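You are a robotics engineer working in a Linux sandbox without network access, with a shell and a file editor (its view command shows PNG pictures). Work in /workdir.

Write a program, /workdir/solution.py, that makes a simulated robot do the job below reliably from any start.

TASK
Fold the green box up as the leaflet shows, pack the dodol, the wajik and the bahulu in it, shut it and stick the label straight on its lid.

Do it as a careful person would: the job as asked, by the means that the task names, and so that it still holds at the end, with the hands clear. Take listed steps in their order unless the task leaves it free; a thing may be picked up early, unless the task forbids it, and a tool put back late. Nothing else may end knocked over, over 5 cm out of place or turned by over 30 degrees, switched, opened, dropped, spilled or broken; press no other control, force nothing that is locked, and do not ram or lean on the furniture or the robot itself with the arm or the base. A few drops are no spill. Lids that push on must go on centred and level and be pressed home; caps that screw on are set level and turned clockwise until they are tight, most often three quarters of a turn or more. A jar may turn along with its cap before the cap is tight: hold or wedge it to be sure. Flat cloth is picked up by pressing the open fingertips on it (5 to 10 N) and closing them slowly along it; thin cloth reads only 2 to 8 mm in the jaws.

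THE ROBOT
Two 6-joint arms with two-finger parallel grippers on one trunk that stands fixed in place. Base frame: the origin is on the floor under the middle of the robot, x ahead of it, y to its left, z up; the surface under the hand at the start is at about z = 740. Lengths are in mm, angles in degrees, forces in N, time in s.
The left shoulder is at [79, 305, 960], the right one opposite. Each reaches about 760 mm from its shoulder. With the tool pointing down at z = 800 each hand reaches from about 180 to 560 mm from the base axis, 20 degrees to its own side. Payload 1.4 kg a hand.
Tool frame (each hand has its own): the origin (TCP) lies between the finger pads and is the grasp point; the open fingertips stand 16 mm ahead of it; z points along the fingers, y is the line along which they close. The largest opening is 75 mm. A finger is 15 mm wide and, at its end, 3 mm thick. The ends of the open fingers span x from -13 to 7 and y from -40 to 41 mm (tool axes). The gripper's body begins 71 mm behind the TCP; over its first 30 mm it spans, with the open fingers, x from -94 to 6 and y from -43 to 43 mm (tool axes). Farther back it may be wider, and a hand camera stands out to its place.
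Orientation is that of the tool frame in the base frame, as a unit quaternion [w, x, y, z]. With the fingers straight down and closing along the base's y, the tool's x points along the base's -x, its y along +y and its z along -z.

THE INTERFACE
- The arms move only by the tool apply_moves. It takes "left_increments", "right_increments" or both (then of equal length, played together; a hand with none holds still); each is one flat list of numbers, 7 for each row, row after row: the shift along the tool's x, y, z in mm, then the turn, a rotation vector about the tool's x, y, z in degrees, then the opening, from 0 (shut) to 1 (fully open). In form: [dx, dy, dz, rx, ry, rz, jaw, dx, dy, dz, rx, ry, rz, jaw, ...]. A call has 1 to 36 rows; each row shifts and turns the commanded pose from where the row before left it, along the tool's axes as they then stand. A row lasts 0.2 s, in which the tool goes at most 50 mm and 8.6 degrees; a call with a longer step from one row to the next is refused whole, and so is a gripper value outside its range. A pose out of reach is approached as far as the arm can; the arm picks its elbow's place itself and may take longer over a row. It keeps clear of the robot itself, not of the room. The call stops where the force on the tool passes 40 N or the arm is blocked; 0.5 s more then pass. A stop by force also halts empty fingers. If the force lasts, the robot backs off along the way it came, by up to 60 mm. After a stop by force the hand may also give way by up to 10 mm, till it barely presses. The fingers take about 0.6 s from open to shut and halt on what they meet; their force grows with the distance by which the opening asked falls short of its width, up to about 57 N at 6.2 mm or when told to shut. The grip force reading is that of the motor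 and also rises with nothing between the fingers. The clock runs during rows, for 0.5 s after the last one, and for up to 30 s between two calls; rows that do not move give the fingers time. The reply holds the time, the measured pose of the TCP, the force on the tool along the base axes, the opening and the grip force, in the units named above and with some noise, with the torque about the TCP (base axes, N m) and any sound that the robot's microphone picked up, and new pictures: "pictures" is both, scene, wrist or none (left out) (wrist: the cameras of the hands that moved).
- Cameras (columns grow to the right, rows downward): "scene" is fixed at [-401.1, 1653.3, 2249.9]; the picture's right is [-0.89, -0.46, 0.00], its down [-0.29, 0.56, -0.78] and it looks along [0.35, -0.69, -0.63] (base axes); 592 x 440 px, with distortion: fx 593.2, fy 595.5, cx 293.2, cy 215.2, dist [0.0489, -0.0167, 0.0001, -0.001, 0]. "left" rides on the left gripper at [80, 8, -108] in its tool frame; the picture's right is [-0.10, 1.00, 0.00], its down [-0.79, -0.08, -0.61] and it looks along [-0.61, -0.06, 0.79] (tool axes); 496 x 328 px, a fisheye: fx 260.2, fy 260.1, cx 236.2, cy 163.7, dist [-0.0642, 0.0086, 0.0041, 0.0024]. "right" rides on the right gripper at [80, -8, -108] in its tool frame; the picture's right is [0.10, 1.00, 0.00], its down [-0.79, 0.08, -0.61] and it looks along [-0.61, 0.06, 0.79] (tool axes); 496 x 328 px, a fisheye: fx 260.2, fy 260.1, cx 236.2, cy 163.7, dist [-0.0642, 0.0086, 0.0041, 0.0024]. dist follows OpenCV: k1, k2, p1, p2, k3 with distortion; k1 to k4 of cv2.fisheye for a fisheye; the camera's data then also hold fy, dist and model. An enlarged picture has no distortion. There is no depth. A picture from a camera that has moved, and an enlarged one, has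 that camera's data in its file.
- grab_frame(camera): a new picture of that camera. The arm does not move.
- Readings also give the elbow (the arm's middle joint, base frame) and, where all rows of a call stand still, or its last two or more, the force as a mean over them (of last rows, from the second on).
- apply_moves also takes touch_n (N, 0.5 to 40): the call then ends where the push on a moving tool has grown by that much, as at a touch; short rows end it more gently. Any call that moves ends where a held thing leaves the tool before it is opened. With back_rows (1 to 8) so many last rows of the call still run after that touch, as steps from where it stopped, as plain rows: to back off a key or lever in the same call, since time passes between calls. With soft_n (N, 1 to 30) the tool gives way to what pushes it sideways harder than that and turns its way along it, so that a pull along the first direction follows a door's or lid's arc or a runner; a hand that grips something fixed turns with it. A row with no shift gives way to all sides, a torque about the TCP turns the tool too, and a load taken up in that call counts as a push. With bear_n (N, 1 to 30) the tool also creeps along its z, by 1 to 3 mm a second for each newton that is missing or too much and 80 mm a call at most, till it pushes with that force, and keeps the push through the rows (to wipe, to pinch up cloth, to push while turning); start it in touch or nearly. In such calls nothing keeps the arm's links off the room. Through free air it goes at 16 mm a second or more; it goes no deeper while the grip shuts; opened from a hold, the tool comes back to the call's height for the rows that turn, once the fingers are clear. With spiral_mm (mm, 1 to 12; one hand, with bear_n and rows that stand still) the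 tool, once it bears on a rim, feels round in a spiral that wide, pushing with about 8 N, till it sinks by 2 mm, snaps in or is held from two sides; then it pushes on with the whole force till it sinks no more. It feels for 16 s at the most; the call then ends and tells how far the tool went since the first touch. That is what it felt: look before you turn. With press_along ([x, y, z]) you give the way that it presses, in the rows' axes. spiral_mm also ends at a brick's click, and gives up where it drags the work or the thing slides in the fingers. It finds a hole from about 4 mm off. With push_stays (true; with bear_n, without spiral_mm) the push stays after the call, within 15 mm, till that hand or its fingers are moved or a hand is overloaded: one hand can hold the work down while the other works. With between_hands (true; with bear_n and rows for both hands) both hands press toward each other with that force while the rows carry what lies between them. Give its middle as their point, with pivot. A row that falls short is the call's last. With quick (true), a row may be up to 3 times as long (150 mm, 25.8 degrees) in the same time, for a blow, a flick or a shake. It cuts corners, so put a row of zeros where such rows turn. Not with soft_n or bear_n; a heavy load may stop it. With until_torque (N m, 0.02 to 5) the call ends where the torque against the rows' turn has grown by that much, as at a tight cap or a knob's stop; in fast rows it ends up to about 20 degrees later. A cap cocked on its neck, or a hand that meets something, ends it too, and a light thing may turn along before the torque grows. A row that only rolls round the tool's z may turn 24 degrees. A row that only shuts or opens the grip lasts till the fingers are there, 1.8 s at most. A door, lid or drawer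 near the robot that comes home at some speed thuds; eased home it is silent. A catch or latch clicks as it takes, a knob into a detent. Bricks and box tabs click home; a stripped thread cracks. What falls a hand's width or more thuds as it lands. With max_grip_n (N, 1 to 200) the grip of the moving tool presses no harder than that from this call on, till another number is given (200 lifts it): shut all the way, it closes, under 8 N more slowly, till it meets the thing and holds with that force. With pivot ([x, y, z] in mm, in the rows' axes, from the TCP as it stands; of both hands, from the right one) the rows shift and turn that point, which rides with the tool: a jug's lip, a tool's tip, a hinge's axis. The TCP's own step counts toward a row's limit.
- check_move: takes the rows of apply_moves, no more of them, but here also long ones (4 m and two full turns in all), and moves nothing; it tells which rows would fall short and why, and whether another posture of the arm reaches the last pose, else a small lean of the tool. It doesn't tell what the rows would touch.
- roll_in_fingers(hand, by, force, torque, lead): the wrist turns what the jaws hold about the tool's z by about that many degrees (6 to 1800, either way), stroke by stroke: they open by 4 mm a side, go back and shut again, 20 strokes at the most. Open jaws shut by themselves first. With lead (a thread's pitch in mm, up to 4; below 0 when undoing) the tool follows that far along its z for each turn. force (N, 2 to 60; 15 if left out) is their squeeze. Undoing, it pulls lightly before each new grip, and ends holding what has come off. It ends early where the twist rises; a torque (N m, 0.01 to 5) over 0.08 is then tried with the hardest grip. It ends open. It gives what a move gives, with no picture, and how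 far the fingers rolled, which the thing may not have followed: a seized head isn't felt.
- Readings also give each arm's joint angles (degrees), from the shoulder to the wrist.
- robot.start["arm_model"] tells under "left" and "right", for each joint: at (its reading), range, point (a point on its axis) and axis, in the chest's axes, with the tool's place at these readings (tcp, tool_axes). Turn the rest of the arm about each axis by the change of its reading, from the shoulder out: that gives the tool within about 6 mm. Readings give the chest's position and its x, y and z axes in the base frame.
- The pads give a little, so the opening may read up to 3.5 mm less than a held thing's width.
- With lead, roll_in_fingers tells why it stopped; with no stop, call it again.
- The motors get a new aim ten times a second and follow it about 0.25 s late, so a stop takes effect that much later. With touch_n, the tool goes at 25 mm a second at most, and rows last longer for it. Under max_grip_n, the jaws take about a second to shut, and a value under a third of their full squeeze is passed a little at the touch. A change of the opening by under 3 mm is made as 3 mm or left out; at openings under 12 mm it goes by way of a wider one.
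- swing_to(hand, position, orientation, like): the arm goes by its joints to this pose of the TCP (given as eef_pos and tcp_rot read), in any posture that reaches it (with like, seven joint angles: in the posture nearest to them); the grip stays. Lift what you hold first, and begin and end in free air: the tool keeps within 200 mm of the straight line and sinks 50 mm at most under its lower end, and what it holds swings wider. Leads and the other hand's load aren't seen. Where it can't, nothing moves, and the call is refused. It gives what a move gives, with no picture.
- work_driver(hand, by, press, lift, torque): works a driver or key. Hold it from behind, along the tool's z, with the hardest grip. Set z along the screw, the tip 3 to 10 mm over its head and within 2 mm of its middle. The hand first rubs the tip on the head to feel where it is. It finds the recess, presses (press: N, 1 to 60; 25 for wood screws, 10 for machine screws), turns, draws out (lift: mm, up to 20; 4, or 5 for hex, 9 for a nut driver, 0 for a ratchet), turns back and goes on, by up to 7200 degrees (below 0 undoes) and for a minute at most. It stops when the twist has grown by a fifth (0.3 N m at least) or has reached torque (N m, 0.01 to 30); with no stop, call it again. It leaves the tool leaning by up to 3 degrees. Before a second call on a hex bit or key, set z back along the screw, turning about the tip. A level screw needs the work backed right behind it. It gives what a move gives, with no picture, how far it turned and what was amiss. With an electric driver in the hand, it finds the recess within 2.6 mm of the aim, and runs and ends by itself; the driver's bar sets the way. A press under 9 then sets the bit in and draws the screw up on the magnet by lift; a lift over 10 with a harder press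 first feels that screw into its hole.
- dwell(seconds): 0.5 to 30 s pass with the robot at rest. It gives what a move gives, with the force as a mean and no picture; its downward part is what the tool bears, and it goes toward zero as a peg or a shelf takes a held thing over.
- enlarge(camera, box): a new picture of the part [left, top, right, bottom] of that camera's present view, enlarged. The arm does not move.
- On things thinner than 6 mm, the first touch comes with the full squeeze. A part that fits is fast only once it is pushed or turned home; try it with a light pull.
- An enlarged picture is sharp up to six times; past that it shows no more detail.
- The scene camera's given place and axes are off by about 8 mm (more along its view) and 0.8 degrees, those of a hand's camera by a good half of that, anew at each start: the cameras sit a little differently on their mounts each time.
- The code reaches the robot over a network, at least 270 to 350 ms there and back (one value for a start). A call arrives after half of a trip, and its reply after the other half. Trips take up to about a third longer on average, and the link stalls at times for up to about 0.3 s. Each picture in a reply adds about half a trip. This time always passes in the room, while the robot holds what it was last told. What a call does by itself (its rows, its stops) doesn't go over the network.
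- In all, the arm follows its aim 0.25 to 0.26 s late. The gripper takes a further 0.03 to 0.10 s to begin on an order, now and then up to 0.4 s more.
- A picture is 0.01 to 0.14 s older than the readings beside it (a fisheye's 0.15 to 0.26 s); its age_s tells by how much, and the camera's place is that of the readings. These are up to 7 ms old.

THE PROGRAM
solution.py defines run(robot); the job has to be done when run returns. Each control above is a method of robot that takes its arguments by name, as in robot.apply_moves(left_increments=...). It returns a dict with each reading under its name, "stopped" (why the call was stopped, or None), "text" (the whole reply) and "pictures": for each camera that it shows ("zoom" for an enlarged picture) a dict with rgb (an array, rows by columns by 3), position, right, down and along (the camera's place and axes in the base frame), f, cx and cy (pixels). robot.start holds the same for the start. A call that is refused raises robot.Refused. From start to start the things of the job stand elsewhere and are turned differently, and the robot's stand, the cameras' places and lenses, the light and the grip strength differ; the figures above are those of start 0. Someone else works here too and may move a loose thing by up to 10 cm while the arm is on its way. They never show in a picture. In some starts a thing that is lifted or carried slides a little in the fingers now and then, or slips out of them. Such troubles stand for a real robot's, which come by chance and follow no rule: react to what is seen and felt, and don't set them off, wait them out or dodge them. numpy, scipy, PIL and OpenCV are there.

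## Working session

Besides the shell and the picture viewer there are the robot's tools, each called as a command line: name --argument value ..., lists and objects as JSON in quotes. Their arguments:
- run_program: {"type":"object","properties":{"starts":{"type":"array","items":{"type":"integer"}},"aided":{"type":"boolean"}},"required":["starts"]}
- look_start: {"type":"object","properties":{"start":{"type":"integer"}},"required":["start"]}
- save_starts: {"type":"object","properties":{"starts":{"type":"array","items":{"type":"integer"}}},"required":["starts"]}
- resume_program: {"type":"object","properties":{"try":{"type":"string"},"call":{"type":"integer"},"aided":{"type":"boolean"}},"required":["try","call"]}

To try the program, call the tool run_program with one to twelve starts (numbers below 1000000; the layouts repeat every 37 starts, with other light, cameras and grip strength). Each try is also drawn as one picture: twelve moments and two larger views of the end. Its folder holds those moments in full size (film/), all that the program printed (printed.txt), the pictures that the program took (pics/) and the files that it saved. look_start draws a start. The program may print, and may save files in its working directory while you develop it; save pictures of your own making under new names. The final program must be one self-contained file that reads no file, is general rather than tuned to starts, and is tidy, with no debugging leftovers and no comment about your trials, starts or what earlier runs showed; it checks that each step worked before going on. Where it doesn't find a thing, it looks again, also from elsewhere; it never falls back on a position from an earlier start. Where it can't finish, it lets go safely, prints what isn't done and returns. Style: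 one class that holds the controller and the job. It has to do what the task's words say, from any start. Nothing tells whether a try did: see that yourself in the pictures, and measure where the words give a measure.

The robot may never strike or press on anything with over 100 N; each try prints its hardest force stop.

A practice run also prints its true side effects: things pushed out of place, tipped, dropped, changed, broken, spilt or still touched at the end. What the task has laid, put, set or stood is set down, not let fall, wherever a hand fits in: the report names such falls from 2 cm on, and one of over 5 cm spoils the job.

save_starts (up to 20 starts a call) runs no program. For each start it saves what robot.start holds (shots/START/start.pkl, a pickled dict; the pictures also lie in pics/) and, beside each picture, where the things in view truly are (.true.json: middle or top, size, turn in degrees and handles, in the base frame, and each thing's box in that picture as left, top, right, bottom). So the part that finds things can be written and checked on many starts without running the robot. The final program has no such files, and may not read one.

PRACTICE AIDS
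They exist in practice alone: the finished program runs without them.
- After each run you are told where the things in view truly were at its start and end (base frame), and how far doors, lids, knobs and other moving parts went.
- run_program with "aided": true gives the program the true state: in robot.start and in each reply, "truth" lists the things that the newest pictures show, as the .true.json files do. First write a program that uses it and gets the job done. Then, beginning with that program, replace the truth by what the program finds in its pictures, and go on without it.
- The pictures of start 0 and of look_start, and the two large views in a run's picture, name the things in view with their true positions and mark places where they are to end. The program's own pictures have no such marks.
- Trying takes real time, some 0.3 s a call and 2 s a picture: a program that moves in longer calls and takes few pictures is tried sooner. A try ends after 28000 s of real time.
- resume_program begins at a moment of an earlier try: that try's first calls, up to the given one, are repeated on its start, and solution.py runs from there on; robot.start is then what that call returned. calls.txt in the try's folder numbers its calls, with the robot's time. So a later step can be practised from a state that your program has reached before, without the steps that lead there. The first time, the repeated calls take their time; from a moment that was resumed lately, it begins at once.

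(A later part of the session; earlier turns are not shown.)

```bash
cd /workdir
cat > e6.py <<'E'
def run(robot):
    b=Bot2(robot,CAL9); B=b.box()
    try:
        def sp(x,z,th): return tool(B,(-x,0,z),(sn(th),0,-cs(th)),x=(0,-1,0),off=(0,37.5,16))
        def arc(ph,r,th): return sp(98.3+r*cs(ph)+1.5*sn(ph),1.5+r*sn(ph)-1.5*cs(ph),th)
        def sd(ph,y,z=0,r=115,th=12): return tool(B,(-98.3-r*cs(ph),y,z+r*sn(ph)),(0,sn(th),-cs(th)),x=(1,0,0),off=(0,37.5,16))
        hold=lambda z:tool(B,(75,0,z),(-sn(35),0,-cs(35)),x=(0,-1,0))
        print(b.cal['left'].ik(sd(0,-54),b.q('left')))
        hold=lambda z:tool(B,(-20,0,z),(-sn(35),0,-cs(35)),x=(0,-1,0))
        b.do(right=[dict(G=hold(80),jaw=0),dict(G=hold(12),step=15),dict(G=hold(3),F=(0,0,-18),n=3)],left=[sd(0,-56,60)],pictures='wrist')
        W=lambda *f:B[:3,:3]@f
        def edge():
            a,t,i=[ang(b,'left '+n) for n in ('outer wall','wall top','inner wall')]
            return 98.3+63*cs(a)+6.8*cs(a+t)+64*cs(a+t+i),63*sn(a)+6.8*sn(a+t)+64*sn(a+t+i)
        for f in (2.5,3.5,3):
            B=b.box()
            b.do(left=[dict(G=sd(0,-55,20),F=(0,0,0)),dict(G=sd(0,-55,0),F=(0,0,-1),n=4)]); b.state('down','left')
            b.do(left=[dict(G=sd(0,-50),F=W(0,f,-.5),n=3)]); b.state('in %.1f'%f,'left')
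            for a in ((2,5,9),(14,20),(27,35),(25,15,8)):
                b.do(left=[dict(G=sd(k,-50),F=W(-.5*sn(k),f,.5),n=1) for k in a]); b.state('up%d'%a[-1],'left')
                if edge()[1]<5: break
            b.do(left=dict(G=sd(8,-65),F=(0,0,0),step=12)); b.state('off','left')
            if edge()[1]>6: break
        else: return
        b.do(left=[sd(8,-65,40),sp(250,50,50),sp(245,15,50),dict(G=sp(240,0,50),n=3),dict(G=sp(212,2,50),step=7)],pictures='wrist'); b.state('under','left')
        hold=lambda z:tool(B,(75,0,z),(-sn(35),0,-cs(35)),x=(0,-1,0))
        b.do(right=[dict(F=(0,0,0)),T(p=(0,0,15))@b.goal['right'],hold(15),dict(G=hold(3),F=(0,0,-14),n=3)])
        cur=5
        for ph in (30,60,90,115,140):
            th=lambda a:np.clip(70-a,0,50)
            r=lambda a:112 if a<40 else 105 if a<100 else 105-(a-100)*.5
            b.do(left=[arc(a,r(a),th(a)) for a in np.arange(cur,ph+1,5)]); b.state('lift%d'%ph,'left')
            cur=max(5,ph-70)
            b.do(left=[arc(a,r(a),th(a)) for a in np.linspace(ph,cur,7)],pictures='wrist' if ph>=115 else None); b.state('back%d'%cur,'left')
        b.note(robot.dwell(seconds=5)); b.state('dwell','left')
    finally: b.save()
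E
cat > t1.py <<'E'
exec(open('lib0.py').read().replace("open('out.txt','w') if","sys.stdout if")); exec(open('lib1.py').read())
am=pickle.load(open('shots/9/start.pkl','rb'))['arm_model']
B=T(rot('z',-86),(311,24,740))
h='left';K=Kin(am[h]); C=Cal(K,CAL9[h])
th=12
for sg in (1,-1):
  G=tool(B,(-213,-54,0),(0,sn(th),-cs(th)),x=(sg,0,0),off=(0,37.5*sg,16))
  print(sg,C.ik(G,np.array([30,40,80,50,90,sg*80.])),ap(inv(B)@G,[0,37.5*sg,16]),ap(inv(B)@G,[0,-37.5*sg,16]))
E
python3 t1.py
```

```text
1 (array([  8. ,  10.9, 154.4,   7. ,  95.3, 102.7]), np.float64(4.671877398457312e-07)) [-213.  -54.   -0.] [-213.    19.4   15.6]
-1 (array([ 29.2,  16.1, 146.4,  11.5,  99.1, -56.3]), np.float64(1.520036490051363e-07)) [-213.  -54.   -0.] [-213.    19.4   15.6]
```

```bash
cd /workdir && cat lib0.py lib1.py e6.py > solution.py
```

```text
(no output)
```

run_program --starts '[9]' --aided true

```text
start 9: the program ran to its end; ended at 71 s after 26 calls; force stops 0; side effects: raya box is still touched; raya box left inner is still touched; picture: runs/012_start9/film.png
truly, at the start (base frame, mm): green box middle [311.0, 24.0, 741.0], turned -86.0 degrees; dodol middle [483.0, 202.0, 749.0], turned -97.0 degrees; green box inside top [315.0, 25.0, 743.0], turned -86.0 degrees; wajik middle [446.0, 346.0, 749.0], turned 127.0 degrees; bahulu middle [280.0, 440.0, 749.0], turned -47.0 degrees; label middle [361.0, -349.0, 815.0], turned -69.0 degrees; green box right front ear middle [234.0, -99.0, 741.0], turned to -0.0 degrees (shut 90.0, open 0.0); green box right outer wall middle [319.0, -105.0, 741.0], turned to -0.0 degrees (shut 90.0, open 0.0); green box front wall middle [226.0, 19.0, 741.0], turned to 0.0 degrees (shut 90.0, open 0.0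); green box right wall top middle [321.0, -140.0, 741.0], turned to 0.0 degrees (shut 90.0, open 0.0); green box left inner wall middle [299.0, 223.0, 741.0], turned to 0.0 degrees (shut 90.0, open 0.0); green box right inner wall middle [323.0, -174.0, 741.0], turned to 0.0 degrees (shut 90.0, open 0.0); green box right back ear middle [402.0, -89.0, 741.0], turned to 0.0 degrees (shut 90.0, open 0.0); green box left wall top middle [301.0, 189.0, 741.0], turned to 0.0 degrees (shut 90.0, open 0.0); green box back wall middle [396.0, 30.0, 741.0], turned to -0.0 degrees (shut 90.0, open 0.0); green box left outer wall middle [303.0, 154.0, 741.0], turned to -0.0 degrees (shut 90.0, open 0.0)
truly, at the end (base frame, mm): green box middle [313.0, 25.0, 741.0], turned -88.0 degrees; dodol middle [483.0, 202.0, 749.0], turned -97.0 degrees; green box inside top [317.0, 25.0, 743.0], turned -88.0 degrees; wajik middle [446.0, 346.0, 749.0], turned 127.0 degrees; bahulu middle [280.0, 440.0, 749.0], turned -47.0 degrees; label middle [361.0, -349.0, 815.0], turned -69.0 degrees; green box left inner wall middle [308.0, 151.0, 838.0], turned to 1.6 degrees (shut 90.0, open 0.0); green box right outer wall middle [318.0, -105.0, 742.0], turned to 0.1 degrees (shut 90.0, open 0.0); green box left wall top middle [308.0, 143.0, 805.0], turned to 1.6 degrees (shut 90.0, open 0.0); green box right wall top middle [319.0, -140.0, 742.0], turned to 0.0 degrees (shut 90.0, open 0.0); green box left outer wall middle [309.0, 132.0, 772.0], turned to 72.5 degrees (shut 90.0, open 0.0); green box right front ear middle [233.0, -97.0, 742.0], turned to 0.0 degrees (shut 90.0, open 0.0); green box right back ear middle [401.0, -91.0, 742.0], turned to 0.0 degrees (shut 90.0, open 0.0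); green box right inner wall middle [320.0, -174.0, 742.0], turned to -0.0 degrees (shut 90.0, open 0.0); green box front wall middle [228.0, 21.0, 742.0], turned to 0.0 degrees (shut 90.0, open 0.0); green box back wall middle [398.0, 28.0, 741.0], turned to -0.0 degrees (shut 90.0, open 0.0)
truly, parts that move: green box right front ear turns from 90 (shut) to 0 (open) degrees: -0 at the start, -0 to -0 on the way, 0 at the end; green box right outer wall turns from 90 (shut) to 0 (open) degrees: -0 at the start, -0 to 0.1 on the way, 0.1 at the end; green box front wall turns from 90 (shut) to 0 (open) degrees: 0 at the start, 0 to 0 on the way, 0 at the end; green box right wall top turns from 90 (shut) to 0 (open) degrees: 0 at the start, 0 to 0 on the way, 0 at the end; green box left inner wall turns from 90 (shut) to 0 (open) degrees: 0 at the start, 0 to 7.9 on the way, 1.6 at the end; green box right inner wall turns from 90 (shut) to 0 (open) degrees: 0 at the start, 0 to 0 on the way, -0 at the end; green box right back ear turns from 90 (shut) to 0 (open) degrees: 0 at the start, 0 to 0 on the way, 0 at the end; green box left wall top turns from 90 (shut) to 0 (open) degrees: 0 at the start, -0.2 to 8.7 on the way, 1.6 at the end
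```

```bash
cd /workdir; d=$(ls -d runs/* | tail -1); cat $d/out.txt | cut -c1-220 
```

```text
(array([  7.9,  10.9, 154.4,   7. ,  95.2, 102.6]), np.float64(5.983497354122318e-07))
[2] down t=6.2 | l tip[-213.8  -24.7    5.6] err[-0.5 -6.4 -2.2] F[-2.1 -1.8 14.2] w74.9 B311,24,741,-86,0
[3] in 2.5 t=7.7 | l tip[-213.7  -22.5    5.8] err[-0.6 -5.5 -1.9] F[-1.8 -5.3  5.7] w75.0 B311,24,741,-87,0
[4] up9 t=9.2 | l tip[-211.5  -20.3   24.5] err[ 0.1 -3.3 -1.3] F[-1.8 -3.2 -1.7] w75.0 B311,24,741,-87,0 liw=1.7 low=7.7 lwt=2.4
[5] up20 t=10.5 | l tip[-205.4   12.4   60. ] err[ 0.7 29.3 12.8] F[-1.   0.6 -0.4] w75.0 B311,24,741,-87,0 liw=0.7 lwt=0.5
[6] off t=12.0 | l tip[-214.5  -35.8   20.9] err[-2.9 -3.8 -2.9] F[0.5 0.6 0.3] w75.0 B311,24,741,-87,0 liw=0.7 lwt=0.5
[7] down t=13.9 | l tip[-215.9  -25.9    6.3] err[-2.6 -7.6 -1.5] F[-2.  -2.3 11.8] w74.9 B311,24,741,-87,0 liw=0.7 lwt=0.5
[8] in 3.5 t=15.5 | l tip[-214.8  -21.1    6. ] err[-1.4 -6.8 -1.8] F[-1.  -4.2  2.6] w75.0 B312,24,741,-87,0 liw=0.7 lwt=0.5
[9] up9 t=17.0 | l tip[-213.2  -19.4   23.7] err[-1.3 -5.1 -2.1] F[-1.5 -4.1 -1.8] w75.0 B312,24,741,-87,0 liw=1.8 low=7.5 lwt=2.5
[10] up20 t=18.2 | l tip[-208.5  -19.2   46.8] err[-2.3 -0.3 -0.4] F[-1.4 -2.5 -2.8] w75.0 B313,24,741,-88,0 liw=4.8 low=16.0 lwt=5.8
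[11] up35 t=19.6 | l tip[-195.5  -17.3   75.2] err[-3.2  1.4  1.4] F[-1.  -4.3 -2. ] w75.0 B313,24,741,-88,0 liw=4.9 low=30.9 lwt=6.1
[12] up8 t=21.1 | l tip[-211.6   12.1   34.7] err[ 0.4 31.2 10.9] F[ 0.2 -0.2  1.2] w75.0 B313,24,741,-88,0 liw=0.5 low=9.0
[13] off t=22.3 | l tip[-209.4  -29.8   24.4] err[2.3 4.2 0.6] F[-0.3  0.7 -1.3] w75.0 B313,24,741,-88,0 low=7.4
[14] under t=28.5 | l tip[-188.3   -7.    29.1] err[-0.4 -1.8 -1.7] F[-0.5  0.9 -0.1] w75.0 B313,24,741,-88,0 low=7.6
[16] lift30 t=33.9 | l tip[-169.2   -4.6   77.9] err[-1.8  0.3 -2.5] F[-0.2  0.3 -0.3] w75.0 B313,24,741,-88,0 liw=5.1 low=26.8 lwt=5.8
[17] back5 t=36.1 | l tip[-186.    -4.9   36.9] err[-0.1  0.4 -1.6] F[ 0.5 -0.4  0.4] w75.0 B313,24,741,-88,0 liw=1.3 low=11.3 lwt=1.3
[18] lift60 t=39.4 | l tip[-118.9   -4.7   94.9] err[-3.7 -0.7 -3.3] F[-1.  -1.4 -0.1] w75.0 B313,24,741,-88,0 liw=7.9 low=53.9 lwt=8.7
[19] back5 t=42.5 | l tip[-185.9   -5.1   36.8] err[ 0.   0.1 -1.7] F[ 1.5 -1.5  0.6] w75.0 B313,24,741,-88,0 liw=1.3 low=23.8 lwt=1.3
[20] lift90 t=47.0 | l tip[-68.5  -4.5 104. ] err[-6.2 -1.4 -2.5] F[-1.8 -1.5  1.3] w75.0 B313,24,741,-88,0 liw=5.6 low=82.1 lwt=6.4
[21] back20 t=50.1 | l tip[-180.7   -5.    66.7] err[-0.7  0.1 -0.5] F[ 1.  -0.9  1.8] w75.0 B313,24,741,-88,0 liw=1.4 low=38.6 lwt=1.3
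[22] lift115 t=55.0 | l tip[-25.2  -2.8  91.1] err[-4.2 -0.4  0.6] F[-1.4 -1.3  0.3] w75.0 B313,24,741,-88,0 liw=3.8 low=109.8 lwt=4.4
[23] back45 t=57.7 | l tip[-139.1   -3.5   91.2] err[0.6 0.9 0.7] F[0.4 1.2 0. ] w75.0 B313,24,741,-88,0 liw=1.4 low=53.8 lwt=1.4
[24] lift140 t=62.9 | l tip[-1.5 -1.4 57.7] err[-4.8  0.5  0.5] F[-1.3 -0.7  0.5] w75.0 B313,24,741,-88,0 liw=1.7 low=136.8 lwt=2.4
[25] back70 t=65.1 | l tip[-99.3  -4.5  98.6] err[-1.2 -0.8 -1.1] F[1.3 1.1 0.5] w75.0 B313,24,741,-88,0 liw=1.6 low=72.6 lwt=1.6
[26] dwell t=71.1 | l tip[-98.7  -4.7  98.5] err[-1.5 -1.  -1.1] F[ 0.   1.1 -0.1] w75.0 B313,25,741,-88,0 liw=1.6 low=72.5 lwt=1.6
```

```bash
cd /workdir && ls && cat lib0.py
```

```text
an1.py
an2.py
an3.py
an4.py
an5.py
an6.py
an7.py
cal9.pkl
e1.py
e2.py
e3.py
e4.py
e5.py
e6.py
lib0.py
lib1.py
mont.py
pics
runs
shots
solution.py
start0
t1.py
v
vis0.py
import numpy as np, pickle, cv2
from scipy.spatial.transform import Rotation as Rot
np.set_printoptions(precision=1,suppress=True,linewidth=200)
H=('left','right')
DOWN=np.diag([-1.,1,-1])
def rot(ax,deg):
    ax={'x':(1,0,0),'y':(0,1,0),'z':(0,0,1)}.get(ax,ax) if isinstance(ax,str) else ax
    ax=np.array(ax,float); return Rot.from_rotvec(ax/np.linalg.norm(ax)*np.radians(deg)).as_matrix()
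def T(R=np.eye(3),p=(0,0,0)):
    M=np.eye(4); M[:3,:3]=R; M[:3,3]=p; return M
def inv(M): return T(M[:3,:3].T,-M[:3,:3].T@M[:3,3])
def rv(R): return np.degrees(Rot.from_matrix(R).as_rotvec())
def pose(r,h):
    q=r[h+'_tcp_rot']; return T(Rot.from_quat([q[1],q[2],q[3],q[0]]).as_matrix(),r[h+'_eef_pos'])
J=[0,1,3,4,5,6]
class Kin:
    def __init__(s,m,chest=(0,0,960)):
        s.at=np.array(m['at'])[J]; s.rng=np.array(m['range'])[J]; s.pt=np.array(m['point'])[J]+chest
        a=np.array(m['axis'])[J]; s.ax=a/np.linalg.norm(a,axis=1)[:,None]
        s.T0=T(Rot.from_matrix(np.array(m['tool_axes']).T).as_matrix(),np.array(m['tcp'])+chest)
    def fk(s,q,jac=False):
        M=np.eye(4); A=[];P=[]
        Rs=Rot.from_rotvec(s.ax*np.radians(np.asarray(q)-s.at)[:,None]).as_matrix()
        for i in range(6):
            A.append(M[:3,:3]@s.ax[i]); P.append(M[:3,:3]@s.pt[i]+M[:3,3])
            M=M@T(Rs[i],s.pt[i]-Rs[i]@s.pt[i])
        M=M@s.T0
        if not jac: return M
        A=np.array(A);P=np.array(P)
        return M,np.vstack([np.cross(A,M[:3,3]-P).T,A.T]),P
    def ik(s,G,q):
        q=np.array(q,float); W=np.array([1,1,1,200,200,200.])
        for k in range(60):
            M,Jc,_=s.fk(q,True)
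            e=np.r_[G[:3,3]-M[:3,3],np.radians(rv(G[:3,:3]@M[:3,:3].T))]*W
            if np.linalg.norm(e)<0.02 and k>2: break
            Jw=Jc*W[:,None]
            d=np.degrees(np.linalg.solve(Jw.T@Jw+25*np.eye(6),Jw.T@e)); d*=min(1,25/max(1e-9,abs(d).max()))
            q=np.clip(q+d,s.rng[:,0],s.rng[:,1])
        return q,np.linalg.norm(e)
class Bot:
    def __init__(s,robot):
        s.robot=robot; s.r=robot.start; s.log=[]; s.truth={}
        am=robot.start.get('arm_model') or pickle.load(open('/workdir/shots/0/start.pkl','rb'))['arm_model']
        s.kin={h:Kin(am[h]) for h in H}
        s.cmd={h:pose(s.r,h) for h in H}; s.jaw={h:s.r[h+'_grip_width']/75 for h in H}
        s.note(s.r)
    def note(s,r):
        if 'left_eef_pos' in r: s.r=r
        for t in r.get('truth',[]): s.truth[t['name']]=t
        s.log.append(dict({k:v for k,v in r.items() if k!='text'},cmd={h:s.cmd[h].copy() for h in H}))
        return r
    def q(s,h): return np.array(s.r[h+'_joint angles'])[J]
    def at(s,h): return pose(s.r,h)
    def rows(s,h,goals,step=30,turn=8):
        C=s.cmd[h]; out=[];poses=[]
        for G in goals:
            d=G[:3,3]-C[:3,3]; w=rv(C[:3,:3].T@G[:3,:3])
            n=max(1,int(np.ceil(max(np.linalg.norm(d)/step,np.linalg.norm(w)/turn)-1e-6)))
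            C0=C
            for k in range(1,n+1):
                N=T(C0[:3,:3]@Rot.from_rotvec(np.radians(w)*k/n).as_matrix(),C0[:3,3]+d*k/n)
                D=inv(C)@N; out.append(np.r_[D[:3,3],rv(D[:3,:3]),s.jaw[h]]); poses.append(N); C=N
        return out,poses
    def move(s,step=30,turn=8,hold=0,**kw):
        g={h:kw.pop(h) for h in H if h in kw}
        R={h:s.rows(h,[v] if isinstance(v,np.ndarray) else v,step,turn) for h,v in g.items()}
        n=max(len(v[0]) for v in R.values())+hold
        for h,(a,b) in R.items():
            while len(a)<n: a.append(np.r_[np.zeros(6),s.jaw[h]]); b.append(b[-1])
        pics=kw.pop('pictures',None)
        for i in range(0,n,36):
            k=dict(kw)
            if pics and i+36>=n: k['pictures']=pics
            r=s.robot.apply_moves(**{h+'_increments':[float(x) for x in np.ravel(R[h][0][i:i+36])] for h in R},**k)
            for h in R:
                s.cmd[h]=R[h][1][i:i+36][-1].copy()
                if r['stopped']:
                    P=R[h][1][i:i+36]; p=pose(r,h)[:3,3]
                    s.cmd[h]=min(P,key=lambda M:np.linalg.norm(M[:3,3]-p)).copy()
            s.note(r)
            if r['stopped']: print('  STOP',r['stopped'][:150]); break
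        return r
    def go(s,n=2,**kw):
        g={h:kw.pop(h) for h in H if h in kw}
        r=s.move(**g,**kw)
        for k in range(n):
            c={}
            for h,G in g.items():
                G=G if isinstance(G,np.ndarray) else G[-1]
                M=s.at(h); c[h]=T(G[:3,:3]@M[:3,:3].T@s.cmd[h][:3,:3],s.cmd[h][:3,3]+G[:3,3]-M[:3,3])
            r=s.move(**c)
        return r
    def grab(s,c): return s.note(s.robot.grab_frame(camera=c))
    def zoom(s,c,box): return s.note(s.robot.enlarge(camera=c,box=[int(x) for x in box]))
    def save(s): pickle.dump(s.log,open('log.pkl','wb'))
    def show(s,tag,h):
        M=s.at(h); print(tag,h[0],s.r['t'],M[:3,3],'cmd-',s.cmd[h][:3,3]-M[:3,3],rv(s.cmd[h][:3,:3]@M[:3,:3].T),'F',s.r[h+'_wrist_force'],'q',s.q(h),s.r[h+'_grip_width'])
def project(c,P):
    d=np.asarray(P,float)-c['position']; X=np.stack([d@c['right'],d@c['down'],d@c['along']],-1)
    k=c.get('dist'); r=np.hypot(X[...,0],X[...,1])+1e-9
    if c.get('model')=='fisheye':
        t=np.arctan2(r,X[...,2]); t2=t*t; sc=t*(1+t2*(k[0]+t2*(k[1]+t2*(k[2]+t2*k[3]))))/r
        x,y=X[...,0]*sc,X[...,1]*sc
    else:
        x,y=X[...,0]/X[...,2],X[...,1]/X[...,2]
        if k is not None:
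            r2=x*x+y*y; g=1+r2*(k[0]+r2*(k[1]+r2*k[4]))
            x,y=x*g+2*k[2]*x*y+k[3]*(r2+2*x*x),y*g+k[2]*(r2+2*y*y)+2*k[3]*x*y
    return np.stack([c['f']*x+c['cx'],c.get('fy',c['f'])*y+c['cy']],-1)
import sys
_out=open('out.txt','w') if 'solution' in str(globals().get('__file__','solution')) else sys.stdout
_p=print
def print(*a): _p(*a,file=_out,flush=True)
```

```bash
cd /workdir && cat lib1.py && cat vis0.py && cat e6.py
```

```text
FRIC=np.array([.22,.9,.62,.63,.48,.5]); KP=np.array([80,80,80,10,10,10.])
def ap(M,P): return np.asarray(P,float)@M[:3,:3].T+M[:3,3]
def ex(x): return T(Rot.from_rotvec(np.radians(x[:3])).as_matrix(),x[3:6])
def unit(v): v=np.array(v,float); return v/np.linalg.norm(v)
class Cal:
    def __init__(s,K,p): s.K=K; s.p=np.array(p,float)
    def grav(s,q):
        M,Jc,P=s.K.fk(q,True); A=Jc[3:].T
        com=[(P[1]+P[2])/2,(P[2]+P[3])/2,P[4],ap(M,[-40,0,-110])]; ms=[1.2,1.0,.4,1.0]
        return np.array([sum(m*np.cross(c-P[i],[0,0,-9.81])@A[i] for c,m,lv in zip(com,ms,[1,2,3,5]) if lv>=i)/1000 for i in range(6)])
    def base(s): S=T(p=s.K.pt[0]); return S@ex(s.p[6:12])@inv(S)
    def fk(s,q): return s.base()@s.K.fk(q+s.p[:6]+s.p[18:24]*s.grav(q))
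    def ik(s,G,q):
        for k in range(2):
            d=s.p[:6]+s.p[18:24]*s.grav(q); K=s.K; rng=K.rng; K.rng=rng+d[:,None]
            qq,e=K.ik(inv(s.base())@G,q+d); K.rng=rng; q=qq-d
        return q,e
class Bot2(Bot):
    def __init__(s,robot,cal):
        super().__init__(robot)
        s.cal={h:Cal(s.kin[h],cal[h]) for h in H}
        s.qg={h:s.qr(h) for h in H}; s.sg={h:np.zeros(6) for h in H}; s.F={h:np.zeros(3) for h in H}
        s.goal={h:s.cal[h].fk(s.qg[h]) for h in H}
    def qr(s,h): return s.kin[h].ik(s.at(h),s.q(h))[0]
    def true(s,h): return s.cal[h].fk(s.qr(h))
    def command(s,h,q,F):
        M,Jc,P=s.kin[h].fk(q,True); tip=M[:3,2]*16
        tau=Jc.T@np.r_[F/1000,np.cross(tip,F)/1000]
        return s.kin[h].fk(np.clip(q+FRIC*s.sg[h]+np.degrees(tau/KP),s.kin[h].rng[:,0]+.3,s.kin[h].rng[:,1]-.3))
    def plan(s,h,ways,step,turn):
        out=[]
        for w in ways:
            if isinstance(w,np.ndarray): w=dict(G=w)
            G=w.get('G',s.goal[h]); F=np.array(w.get('F',s.F[h]),float); jaw=w.get('jaw',s.jaw[h]); C=s.goal[h]
            a,b=ap(C,[0,0,16]),ap(G,[0,0,16]); v=rv(C[:3,:3].T@G[:3,:3])
            n=max(w.get('n',1),int(np.ceil(max(np.linalg.norm(b-a)/w.get('step',step),np.linalg.norm(v)/turn)-1e-6)))
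            for k in range(1,n+1):
                N=T(C[:3,:3]@Rot.from_rotvec(np.radians(v)*k/n).as_matrix(),a+(b-a)*k/n)@T(p=(0,0,-16))
                q,e=s.cal[h].ik(N,s.qg[h])
                if e>2: print('UNREACH',h,N[:3,3],q,round(e))
                s.sg[h]=np.clip(s.sg[h]+(q-s.qg[h])/.25,-1,1); s.qg[h]=q
                out.append((s.command(h,q,s.F[h]+(F-s.F[h])*k/n),jaw))
            s.goal[h]=G; s.F[h]=F; s.jaw[h]=jaw
        return out
    def send(s,R,**kw):
        n=max(len(v) for v in R.values()); rows={h:[] for h in R}
        for h in R: R[h]=R[h]+[R[h][-1]]*(n-len(R[h]))
        for i in range(n):
            D={h:inv(s.cmd[h])@R[h][i][0] for h in R}
            m=int(np.ceil(max(max(np.linalg.norm(d[:3,3])/49,np.linalg.norm(rv(d[:3,:3]))/8.5) for d in D.values())+1e-9))
            for h in R:
                C=np.eye(4)
                for k in range(1,m+1):
                    N=ex(np.r_[rv(D[h][:3,:3]),D[h][:3,3]]*k/m); d=inv(C)@N; C=N
                    rows[h].append(np.r_[d[:3,3],rv(d[:3,:3]),R[h][i][1]])
                s.cmd[h]=R[h][i][0]
        n=len(rows[h]); pics=kw.pop('pictures',None)
        for i in range(0,n,36):
            k=dict(kw)
            if pics and i+36>=n: k['pictures']=pics
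            r=s.note(s.robot.apply_moves(**{h+'_increments':[float(x) for x in np.ravel(rows[h][i:i+36])] for h in R},**k))
            for k,v in r.items():
                if 'out of reach' in k: print('  SHORT',k[:5],v); raise RuntimeError('short')
            if r['stopped']: print('  STOP',r['stopped'][:200]); raise RuntimeError('stop')
        return r
    def do(s,step=25,turn=7,**kw):
        g={h:kw.pop(h) for h in H if h in kw}
        return s.send({h:s.plan(h,v if isinstance(v,list) else [v],step,turn) for h,v in g.items()},**kw)
    def settle(s,*hs,n=1):
        for k in range(n):
            R={}
            for h in hs:
                e=s.qg[h]-s.qr(h); s.sg[h]=np.where(abs(e)>.15,np.where(np.sign(e)==np.sign(s.sg[h]),s.sg[h]+e/FRIC,np.sign(e)),s.sg[h])
                R[h]=[(s.command(h,s.qg[h],s.F[h]),s.jaw[h])]
            s.send(R)
    def box(s): t=s.truth['green box']; return T(rot('z',t['yaw']),t['centre'][:2]+[740])
    def state(s,tag,*hs,B=None):
        B=s.box() if B is None else B; o=f"[{len(s.log)-1}] {tag} t={s.r['t']}"
        for h in hs:
            M=s.true(h); o+=f" | {h[0]} tip{ap(inv(B)@M,[0,0,16])} err{B[:3,:3].T@(ap(M,[0,0,16])-ap(s.goal[h],[0,0,16]))} F{B[:3,:3].T@s.r[h+'_wrist_force']} w{s.r[h+'_grip_width']}"
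        tr=s.log[-1].get('truth',[]); 
        print(o,*[f"B{int(t['centre'][0])},{int(t['centre'][1])},{int(t['centre'][2])},{int(t['yaw'])},{t['tilt']}" for t in tr if t['name']=='green box'],*[''.join(w[0] for w in t['name'].split()[2:])+'=%.1f'%t['now'] for t in sorted(tr,key=lambda t:t['name']) if 'now' in t and abs(t['now'])>.3],*[v for k,v in s.r.items() if 'sound' in k or 'heard' in k])
def tool(B,tip,z,x=None,y=None,off=(0,0,16)):
    z=unit(z)
    if x is not None: x=unit(np.array(x)-z*(z@x)); y=np.cross(z,x)
    else: y=unit(np.array(y)-z*(z@y)); x=np.cross(y,z)
    return B@T(np.c_[x,y,z],tip)@T(p=-np.array(off,float))
CAL9={'left':[-0.79,1.47,0.91,-4.51,-2.88,-2.53,-0.34,-1.05,0.79,-27.05,-0.49,1.07,0.02,1.3,-0.84,3.15,2.54,6.54,0,0,-0.52,1.14,0.93,1.95],
'right':[0.21,1.76,2.65,2.25,-0.36,-0.38,0.61,-1.68,0.21,13.89,-6.21,-1.6,-0.01,-0.3,-0.55,1.78,0.97,-8.62,0,0.01,-0.6,1.05,0.94,-2.17]}
def sn(a): return np.sin(np.radians(a))
def cs(a): return np.cos(np.radians(a))
def ang(b,n): return b.truth['green box '+n]['now']
from lib0 import *
from scipy.ndimage import map_coordinates
from scipy.optimize import least_squares
HALF=[(0,-106.5),(7.5,-109.5),(11,-117.3),(97,-117.3),(97,-115),(122,-114),(147,-100),(147,-62),(143,-58),(97,-57),(97,-55.5),(164.5,-55.5),(164.5,-51.5),(232,-49),(232,49),(164.5,51.5),(164.5,55.5),(97,55.5),(97,57),(143,58),(147,62),(147,100),(122,114),(97,115),(97,117),(88,118),(100,123),(115,132),(130,146),(143.5,165),(143.5,197),(88,216.5),(88,223),(83.5,223),(83.5,262),(81,271),(75,277),(67,280),(0,280)]
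def full(h): h=np.array(h,float); return np.vstack([h,(h[::-1]*[-1,1])[1:-1]])
def dens(poly,st=4):
    P=[];N=[];I=[]
    for i,(a,b) in enumerate(zip(poly,np.roll(poly,-1,0))):
        L=np.linalg.norm(b-a); n=int(L//st)
        for k in range(n): P.append(a+(b-a)*(k+.5)/n); N.append(np.array([b[1]-a[1],a[0]-b[0]])/L); I.append(i)
    return np.array(P),np.array(N),np.array(I)
P2,N2,I2=dens(full(HALF))
k=~((abs(abs(P2[:,1])-56.5)<2.5)&(abs(P2[:,0])<150)); P2,N2,I2=P2[k],N2[k],I2[k]
P3=np.c_[P2,0*P2[:,0]];N3=np.c_[N2,0*P2[:,0]]
def ap(M,P): return np.asarray(P)@M[:3,:3].T+M[:3,3]
def ex(x): return T(Rot.from_rotvec(np.radians(x[:3])).as_matrix(),x[3:6])
def camT(c): return T(Rot.from_matrix(np.c_[c['right'],c['down'],c['along']]).as_matrix(),c['position'])
def local(c): return dict(c,position=np.zeros(3),right=np.array([1.,0,0]),down=np.array([0,1.,0]),along=np.array([0,0,1.]))
def match(c,M,rad,P=P3,N=N3):
    im=c['rgb'].astype(np.float32); g=cv2.GaussianBlur(im[...,1]-im[...,0],(0,0),.7); v=im.sum(2)/3
    u=project(c,ap(M,P)); t=project(c,ap(M,P+np.cross(N,[0,0,1])*.5))-u; t/=np.linalg.norm(t,axis=1)[:,None]
    n=np.c_[t[:,1],-t[:,0]]; n*=np.sign(((project(c,ap(M,P+N*.5))-u)*n).sum(1))[:,None]
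    s=np.arange(-rad-3,rad+3.01,.5); U=u[:,None]+n[:,None]*s[None,:,None]
    G=map_coordinates(g,[U[...,1],U[...,0]],order=1,cval=np.nan); V=map_coordinates(v,[U[...,1],U[...,0]],order=1,cval=np.nan)
    D=(G[:,4:-8]-G[:,8:-4]); ok=(G[:,:-12]-G[:,12:]>15)&(V[:,12:]>V[:,:-12]*1.15)
    D=np.where(ok&np.isfinite(D),D,0); D0=D; D=D*np.exp(-.5*(s[6:-6]/rad)**2)
    j=np.clip(D.argmax(1),1,D.shape[1]-2); i=np.arange(len(j)); a,b,d=D0[i,j-1],D0[i,j],D0[i,j+1]
    good=(b>10)&(a>0)&(d>0); off=s[6:-6][j]+.25*np.clip((a-d)/np.minimum(a-2*b+d,-1e-6),-1,1)
    return good,u+n*off[:,None],n
def fit(c,M,rads=(25,18,12,8,5,3,2,2)):
    c=local(c)
    for rad in rads:
        good,u,n=match(c,M,rad)
        f=lambda x:np.r_[((project(c,ap(M@ex(x),P3[good]))-u[good])*n[good]).sum(1),x[:3]*.3,x[3:]*.03]
        r=least_squares(f,np.zeros(6),loss='cauchy',f_scale=rad/5); M=M@ex(r.x)
    return M,good,r.fun[:-6],u,n
def run(robot):
    b=Bot2(robot,CAL9); B=b.box()
    try:
        def sp(x,z,th): return tool(B,(-x,0,z),(sn(th),0,-cs(th)),x=(0,-1,0),off=(0,37.5,16))
        def arc(ph,r,th): return sp(98.3+r*cs(ph)+1.5*sn(ph),1.5+r*sn(ph)-1.5*cs(ph),th)
        def sd(ph,y,z=0,r=115,th=12): return tool(B,(-98.3-r*cs(ph),y,z+r*sn(ph)),(0,sn(th),-cs(th)),x=(1,0,0),off=(0,37.5,16))
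        hold=lambda z:tool(B,(75,0,z),(-sn(35),0,-cs(35)),x=(0,-1,0))
        print(b.cal['left'].ik(sd(0,-54),b.q('left')))
        hold=lambda z:tool(B,(-20,0,z),(-sn(35),0,-cs(35)),x=(0,-1,0))
        b.do(right=[dict(G=hold(80),jaw=0),dict(G=hold(12),step=15),dict(G=hold(3),F=(0,0,-18),n=3)],left=[sd(0,-56,60)],pictures='wrist')
        W=lambda *f:B[:3,:3]@f
        def edge():
            a,t,i=[ang(b,'left '+n) for n in ('outer wall','wall top','inner wall')]
            return 98.3+63*cs(a)+6.8*cs(a+t)+64*cs(a+t+i),63*sn(a)+6.8*sn(a+t)+64*sn(a+t+i)
        for f in (2.5,3.5,3):
            B=b.box()
            b.do(left=[dict(G=sd(0,-55,20),F=(0,0,0)),dict(G=sd(0,-55,0),F=(0,0,-1),n=4)]); b.state('down','left')
            b.do(left=[dict(G=sd(0,-50),F=W(0,f,-.5),n=3)]); b.state('in %.1f'%f,'left')
            for a in ((2,5,9),(14,20),(27,35),(25,15,8)):
                b.do(left=[dict(G=sd(k,-50),F=W(-.5*sn(k),f,.5),n=1) for k in a]); b.state('up%d'%a[-1],'left')
                if edge()[1]<5: break
            b.do(left=dict(G=sd(8,-65),F=(0,0,0),step=12)); b.state('off','left')
            if edge()[1]>6: break
        else: return
        b.do(left=[sd(8,-65,40),sp(250,50,50),sp(245,15,50),dict(G=sp(240,0,50),n=3),dict(G=sp(212,2,50),step=7)],pictures='wrist'); b.state('under','left')
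        hold=lambda z:tool(B,(75,0,z),(-sn(35),0,-cs(35)),x=(0,-1,0))
        b.do(right=[dict(F=(0,0,0)),T(p=(0,0,15))@b.goal['right'],hold(15),dict(G=hold(3),F=(0,0,-14),n=3)])
        cur=5
        for ph in (30,60,90,115,140):
            th=lambda a:np.clip(70-a,0,50)
            r=lambda a:112 if a<40 else 105 if a<100 else 105-(a-100)*.5
            b.do(left=[arc(a,r(a),th(a)) for a in np.arange(cur,ph+1,5)]); b.state('lift%d'%ph,'left')
            cur=max(5,ph-70)
            b.do(left=[arc(a,r(a),th(a)) for a in np.linspace(ph,cur,7)],pictures='wrist' if ph>=115 else None); b.state('back%d'%cur,'left')
        b.note(robot.dwell(seconds=5)); b.state('dwell','left')
    finally: b.save()
```

View /workdir/start0/pics/000_scene.png

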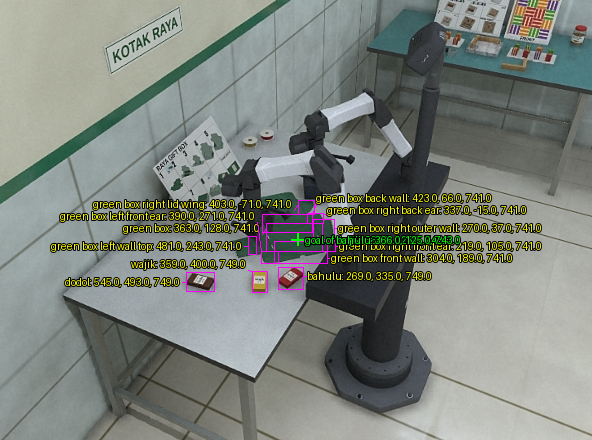

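```bash
cd /workdir && ls pics v runs runs/012_start9 runs/011_start9 && python3 - <<'E'
import json
d=json.load(open('shots/9/pics/000_scene.true.json'))
print(json.dumps(d)[:5000])
E
```

```text
pics:

runs:
003_start8
004_start9
005_start9
006_start9
007_start9
008_start9
009_start9
010_start9
011_start9
012_start9

runs/011_start9:
calls.txt
film
film.png
log.pkl
out.txt
pics
printed.txt
solution.py

runs/012_start9:
calls.txt
film
film.png
log.pkl
out.txt
pics
printed.txt
solution.py

v:
a.png
b.png
{"time_s": 0.0, "things": [{"name": "green box", "centre": [311.0, 24.0, 741.0], "size": [196.0, 108.0, 3.0], "yaw": -86.0, "tilt": 0, "foot_top_z": [740.0, 743.0], "box": [219, 196, 297, 269]}, {"name": "dodol", "centre": [483.0, 202.0, 749.0], "size": [46.0, 85.0, 18.0], "yaw": -97.0, "tilt": 0, "foot_top_z": [740.0, 758.0], "box": [290, 154, 329, 175]}, {"name": "green box inside", "top": [315.0, 25.0, 743.0], "size": [152.0, 81.0], "yaw": -86.0}, {"name": "wajik", "centre": [446.0, 346.0, 749.0], "size": [46.0, 85.0, 18.0], "yaw": 127.0, "tilt": 0, "foot_top_z": [740.0, 758.0], "box": [265, 130, 296, 149]}, {"name": "bahulu", "centre": [280.0, 440.0, 749.0], "size": [46.0, 85.0, 18.0], "yaw": -47.0, "tilt": 0, "foot_top_z": [740.0, 758.0], "box": [192, 114, 225, 140]}, {"name": "label", "centre": [361.0, -349.0, 815.0], "size": [60.0, 80.0, 0.0], "yaw": -69.0, "tilt": 0, "foot_top_z": [815.0, 816.0], "box": [311, 329, 380, 389]}, {"name": "green box right front ear", "centre": [234.0, -99.0, 741.0], "handles": [[239.0, -117.0, 741.0]], "moves": "turns", "axis": [-1.0, -0.06, 0.0], "pivot": [231.0, -76.0, 741.0], "now": -0.0, "shut_open": [90.0, 0.0], "box": [212, 269, 248, 295]}, {"name": "green box right outer wall", "centre": [319.0, -105.0, 741.0], "moves": "turns",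 "axis": [-1.0, -0.06, 0.0], "pivot": [317.0, -74.0, 741.0], "now": -0.0, "shut_open": [90.0, 0.0], "box": [243, 256, 309, 295]}, {"name": "green box front wall", "centre": [226.0, 19.0, 741.0], "moves": "turns", "axis": [-0.06, 1.0, 0.0], "pivot": [257.0, 21.0, 741.0], "now": 0.0, "shut_open": [90.0, 0.0], "box": [191, 207, 243, 278]}, {"name": "green box right wall top", "centre": [321.0, -140.0, 741.0], "moves": "turns", "axis": [-1.0, -0.06, 0.0], "pivot": [321.0, -137.0, 741.0], "now": 0.0, "shut_open": [90.0, 0.0], "box": [254, 279, 309, 296]}, {"name": "green box left inner wall", "centre": [299.0, 223.0, 741.0], "handles": [[297.0, 246.0, 741.0]], "moves": "turns", "axis": [1.0, 0.06, 0.0], "pivot": [301.0, 192.0, 741.0], "now": 0.0, "shut_open": [90.0, 0.0], "box": [209, 167, 237, 187]}, {"name": "green box right inner wall", "centre": [323.0, -174.0, 741.0], "handles": [[325.0, -198.0, 741.0]], "moves": "turns", "axis": [-1.0, -0.06, 0.0], "pivot": [321.0, -143.0, 741.0], "now": 0.0, "shut_open": [90.0, 0.0], "box": [255, 282, 319, 323]}, {"name": "green box right back ear", "centre": [402.0, -89.0, 741.0], "handles": [[399.0, -107.0, 741.0]], "moves": "turns", "axis": [-1.0, -0.06, 0.0], "pivot": [403.0, -65.0, 741.0], "now": 0.0, "shut_open": [90.0, 0.0], "box": [298, 247, 329, 272]}, {"name": "green box left wall top", "centre": [301.0, 189.0, 741.0], "moves": "turns", "axis": [1.0, 0.06, 0.0], "pivot": [301.0, 185.0, 741.0], "now": 0.0, "shut_open": [90.0, 0.0], "box": [213, 182, 237, 188]}, {"name": "green box back wall", "centre": [396.0, 30.0, 741.0], "moves": "turns", "axis": [0.06, -1.0, 0.0], "pivot": [365.0, 28.0, 741.0], "now": -0.0, "shut_open": [90.0, 0.0], "box": [267, 190, 326, 255]}, {"name": "green box left outer wall", "centre": [303.0, 154.0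, 741.0], "moves": "turns", "axis": [1.0, 0.06, 0.0], "pivot": [305.0, 123.0, 741.0], "now": -0.0, "shut_open": [90.0, 0.0], "box": [212, 180, 267, 206]}]}
```

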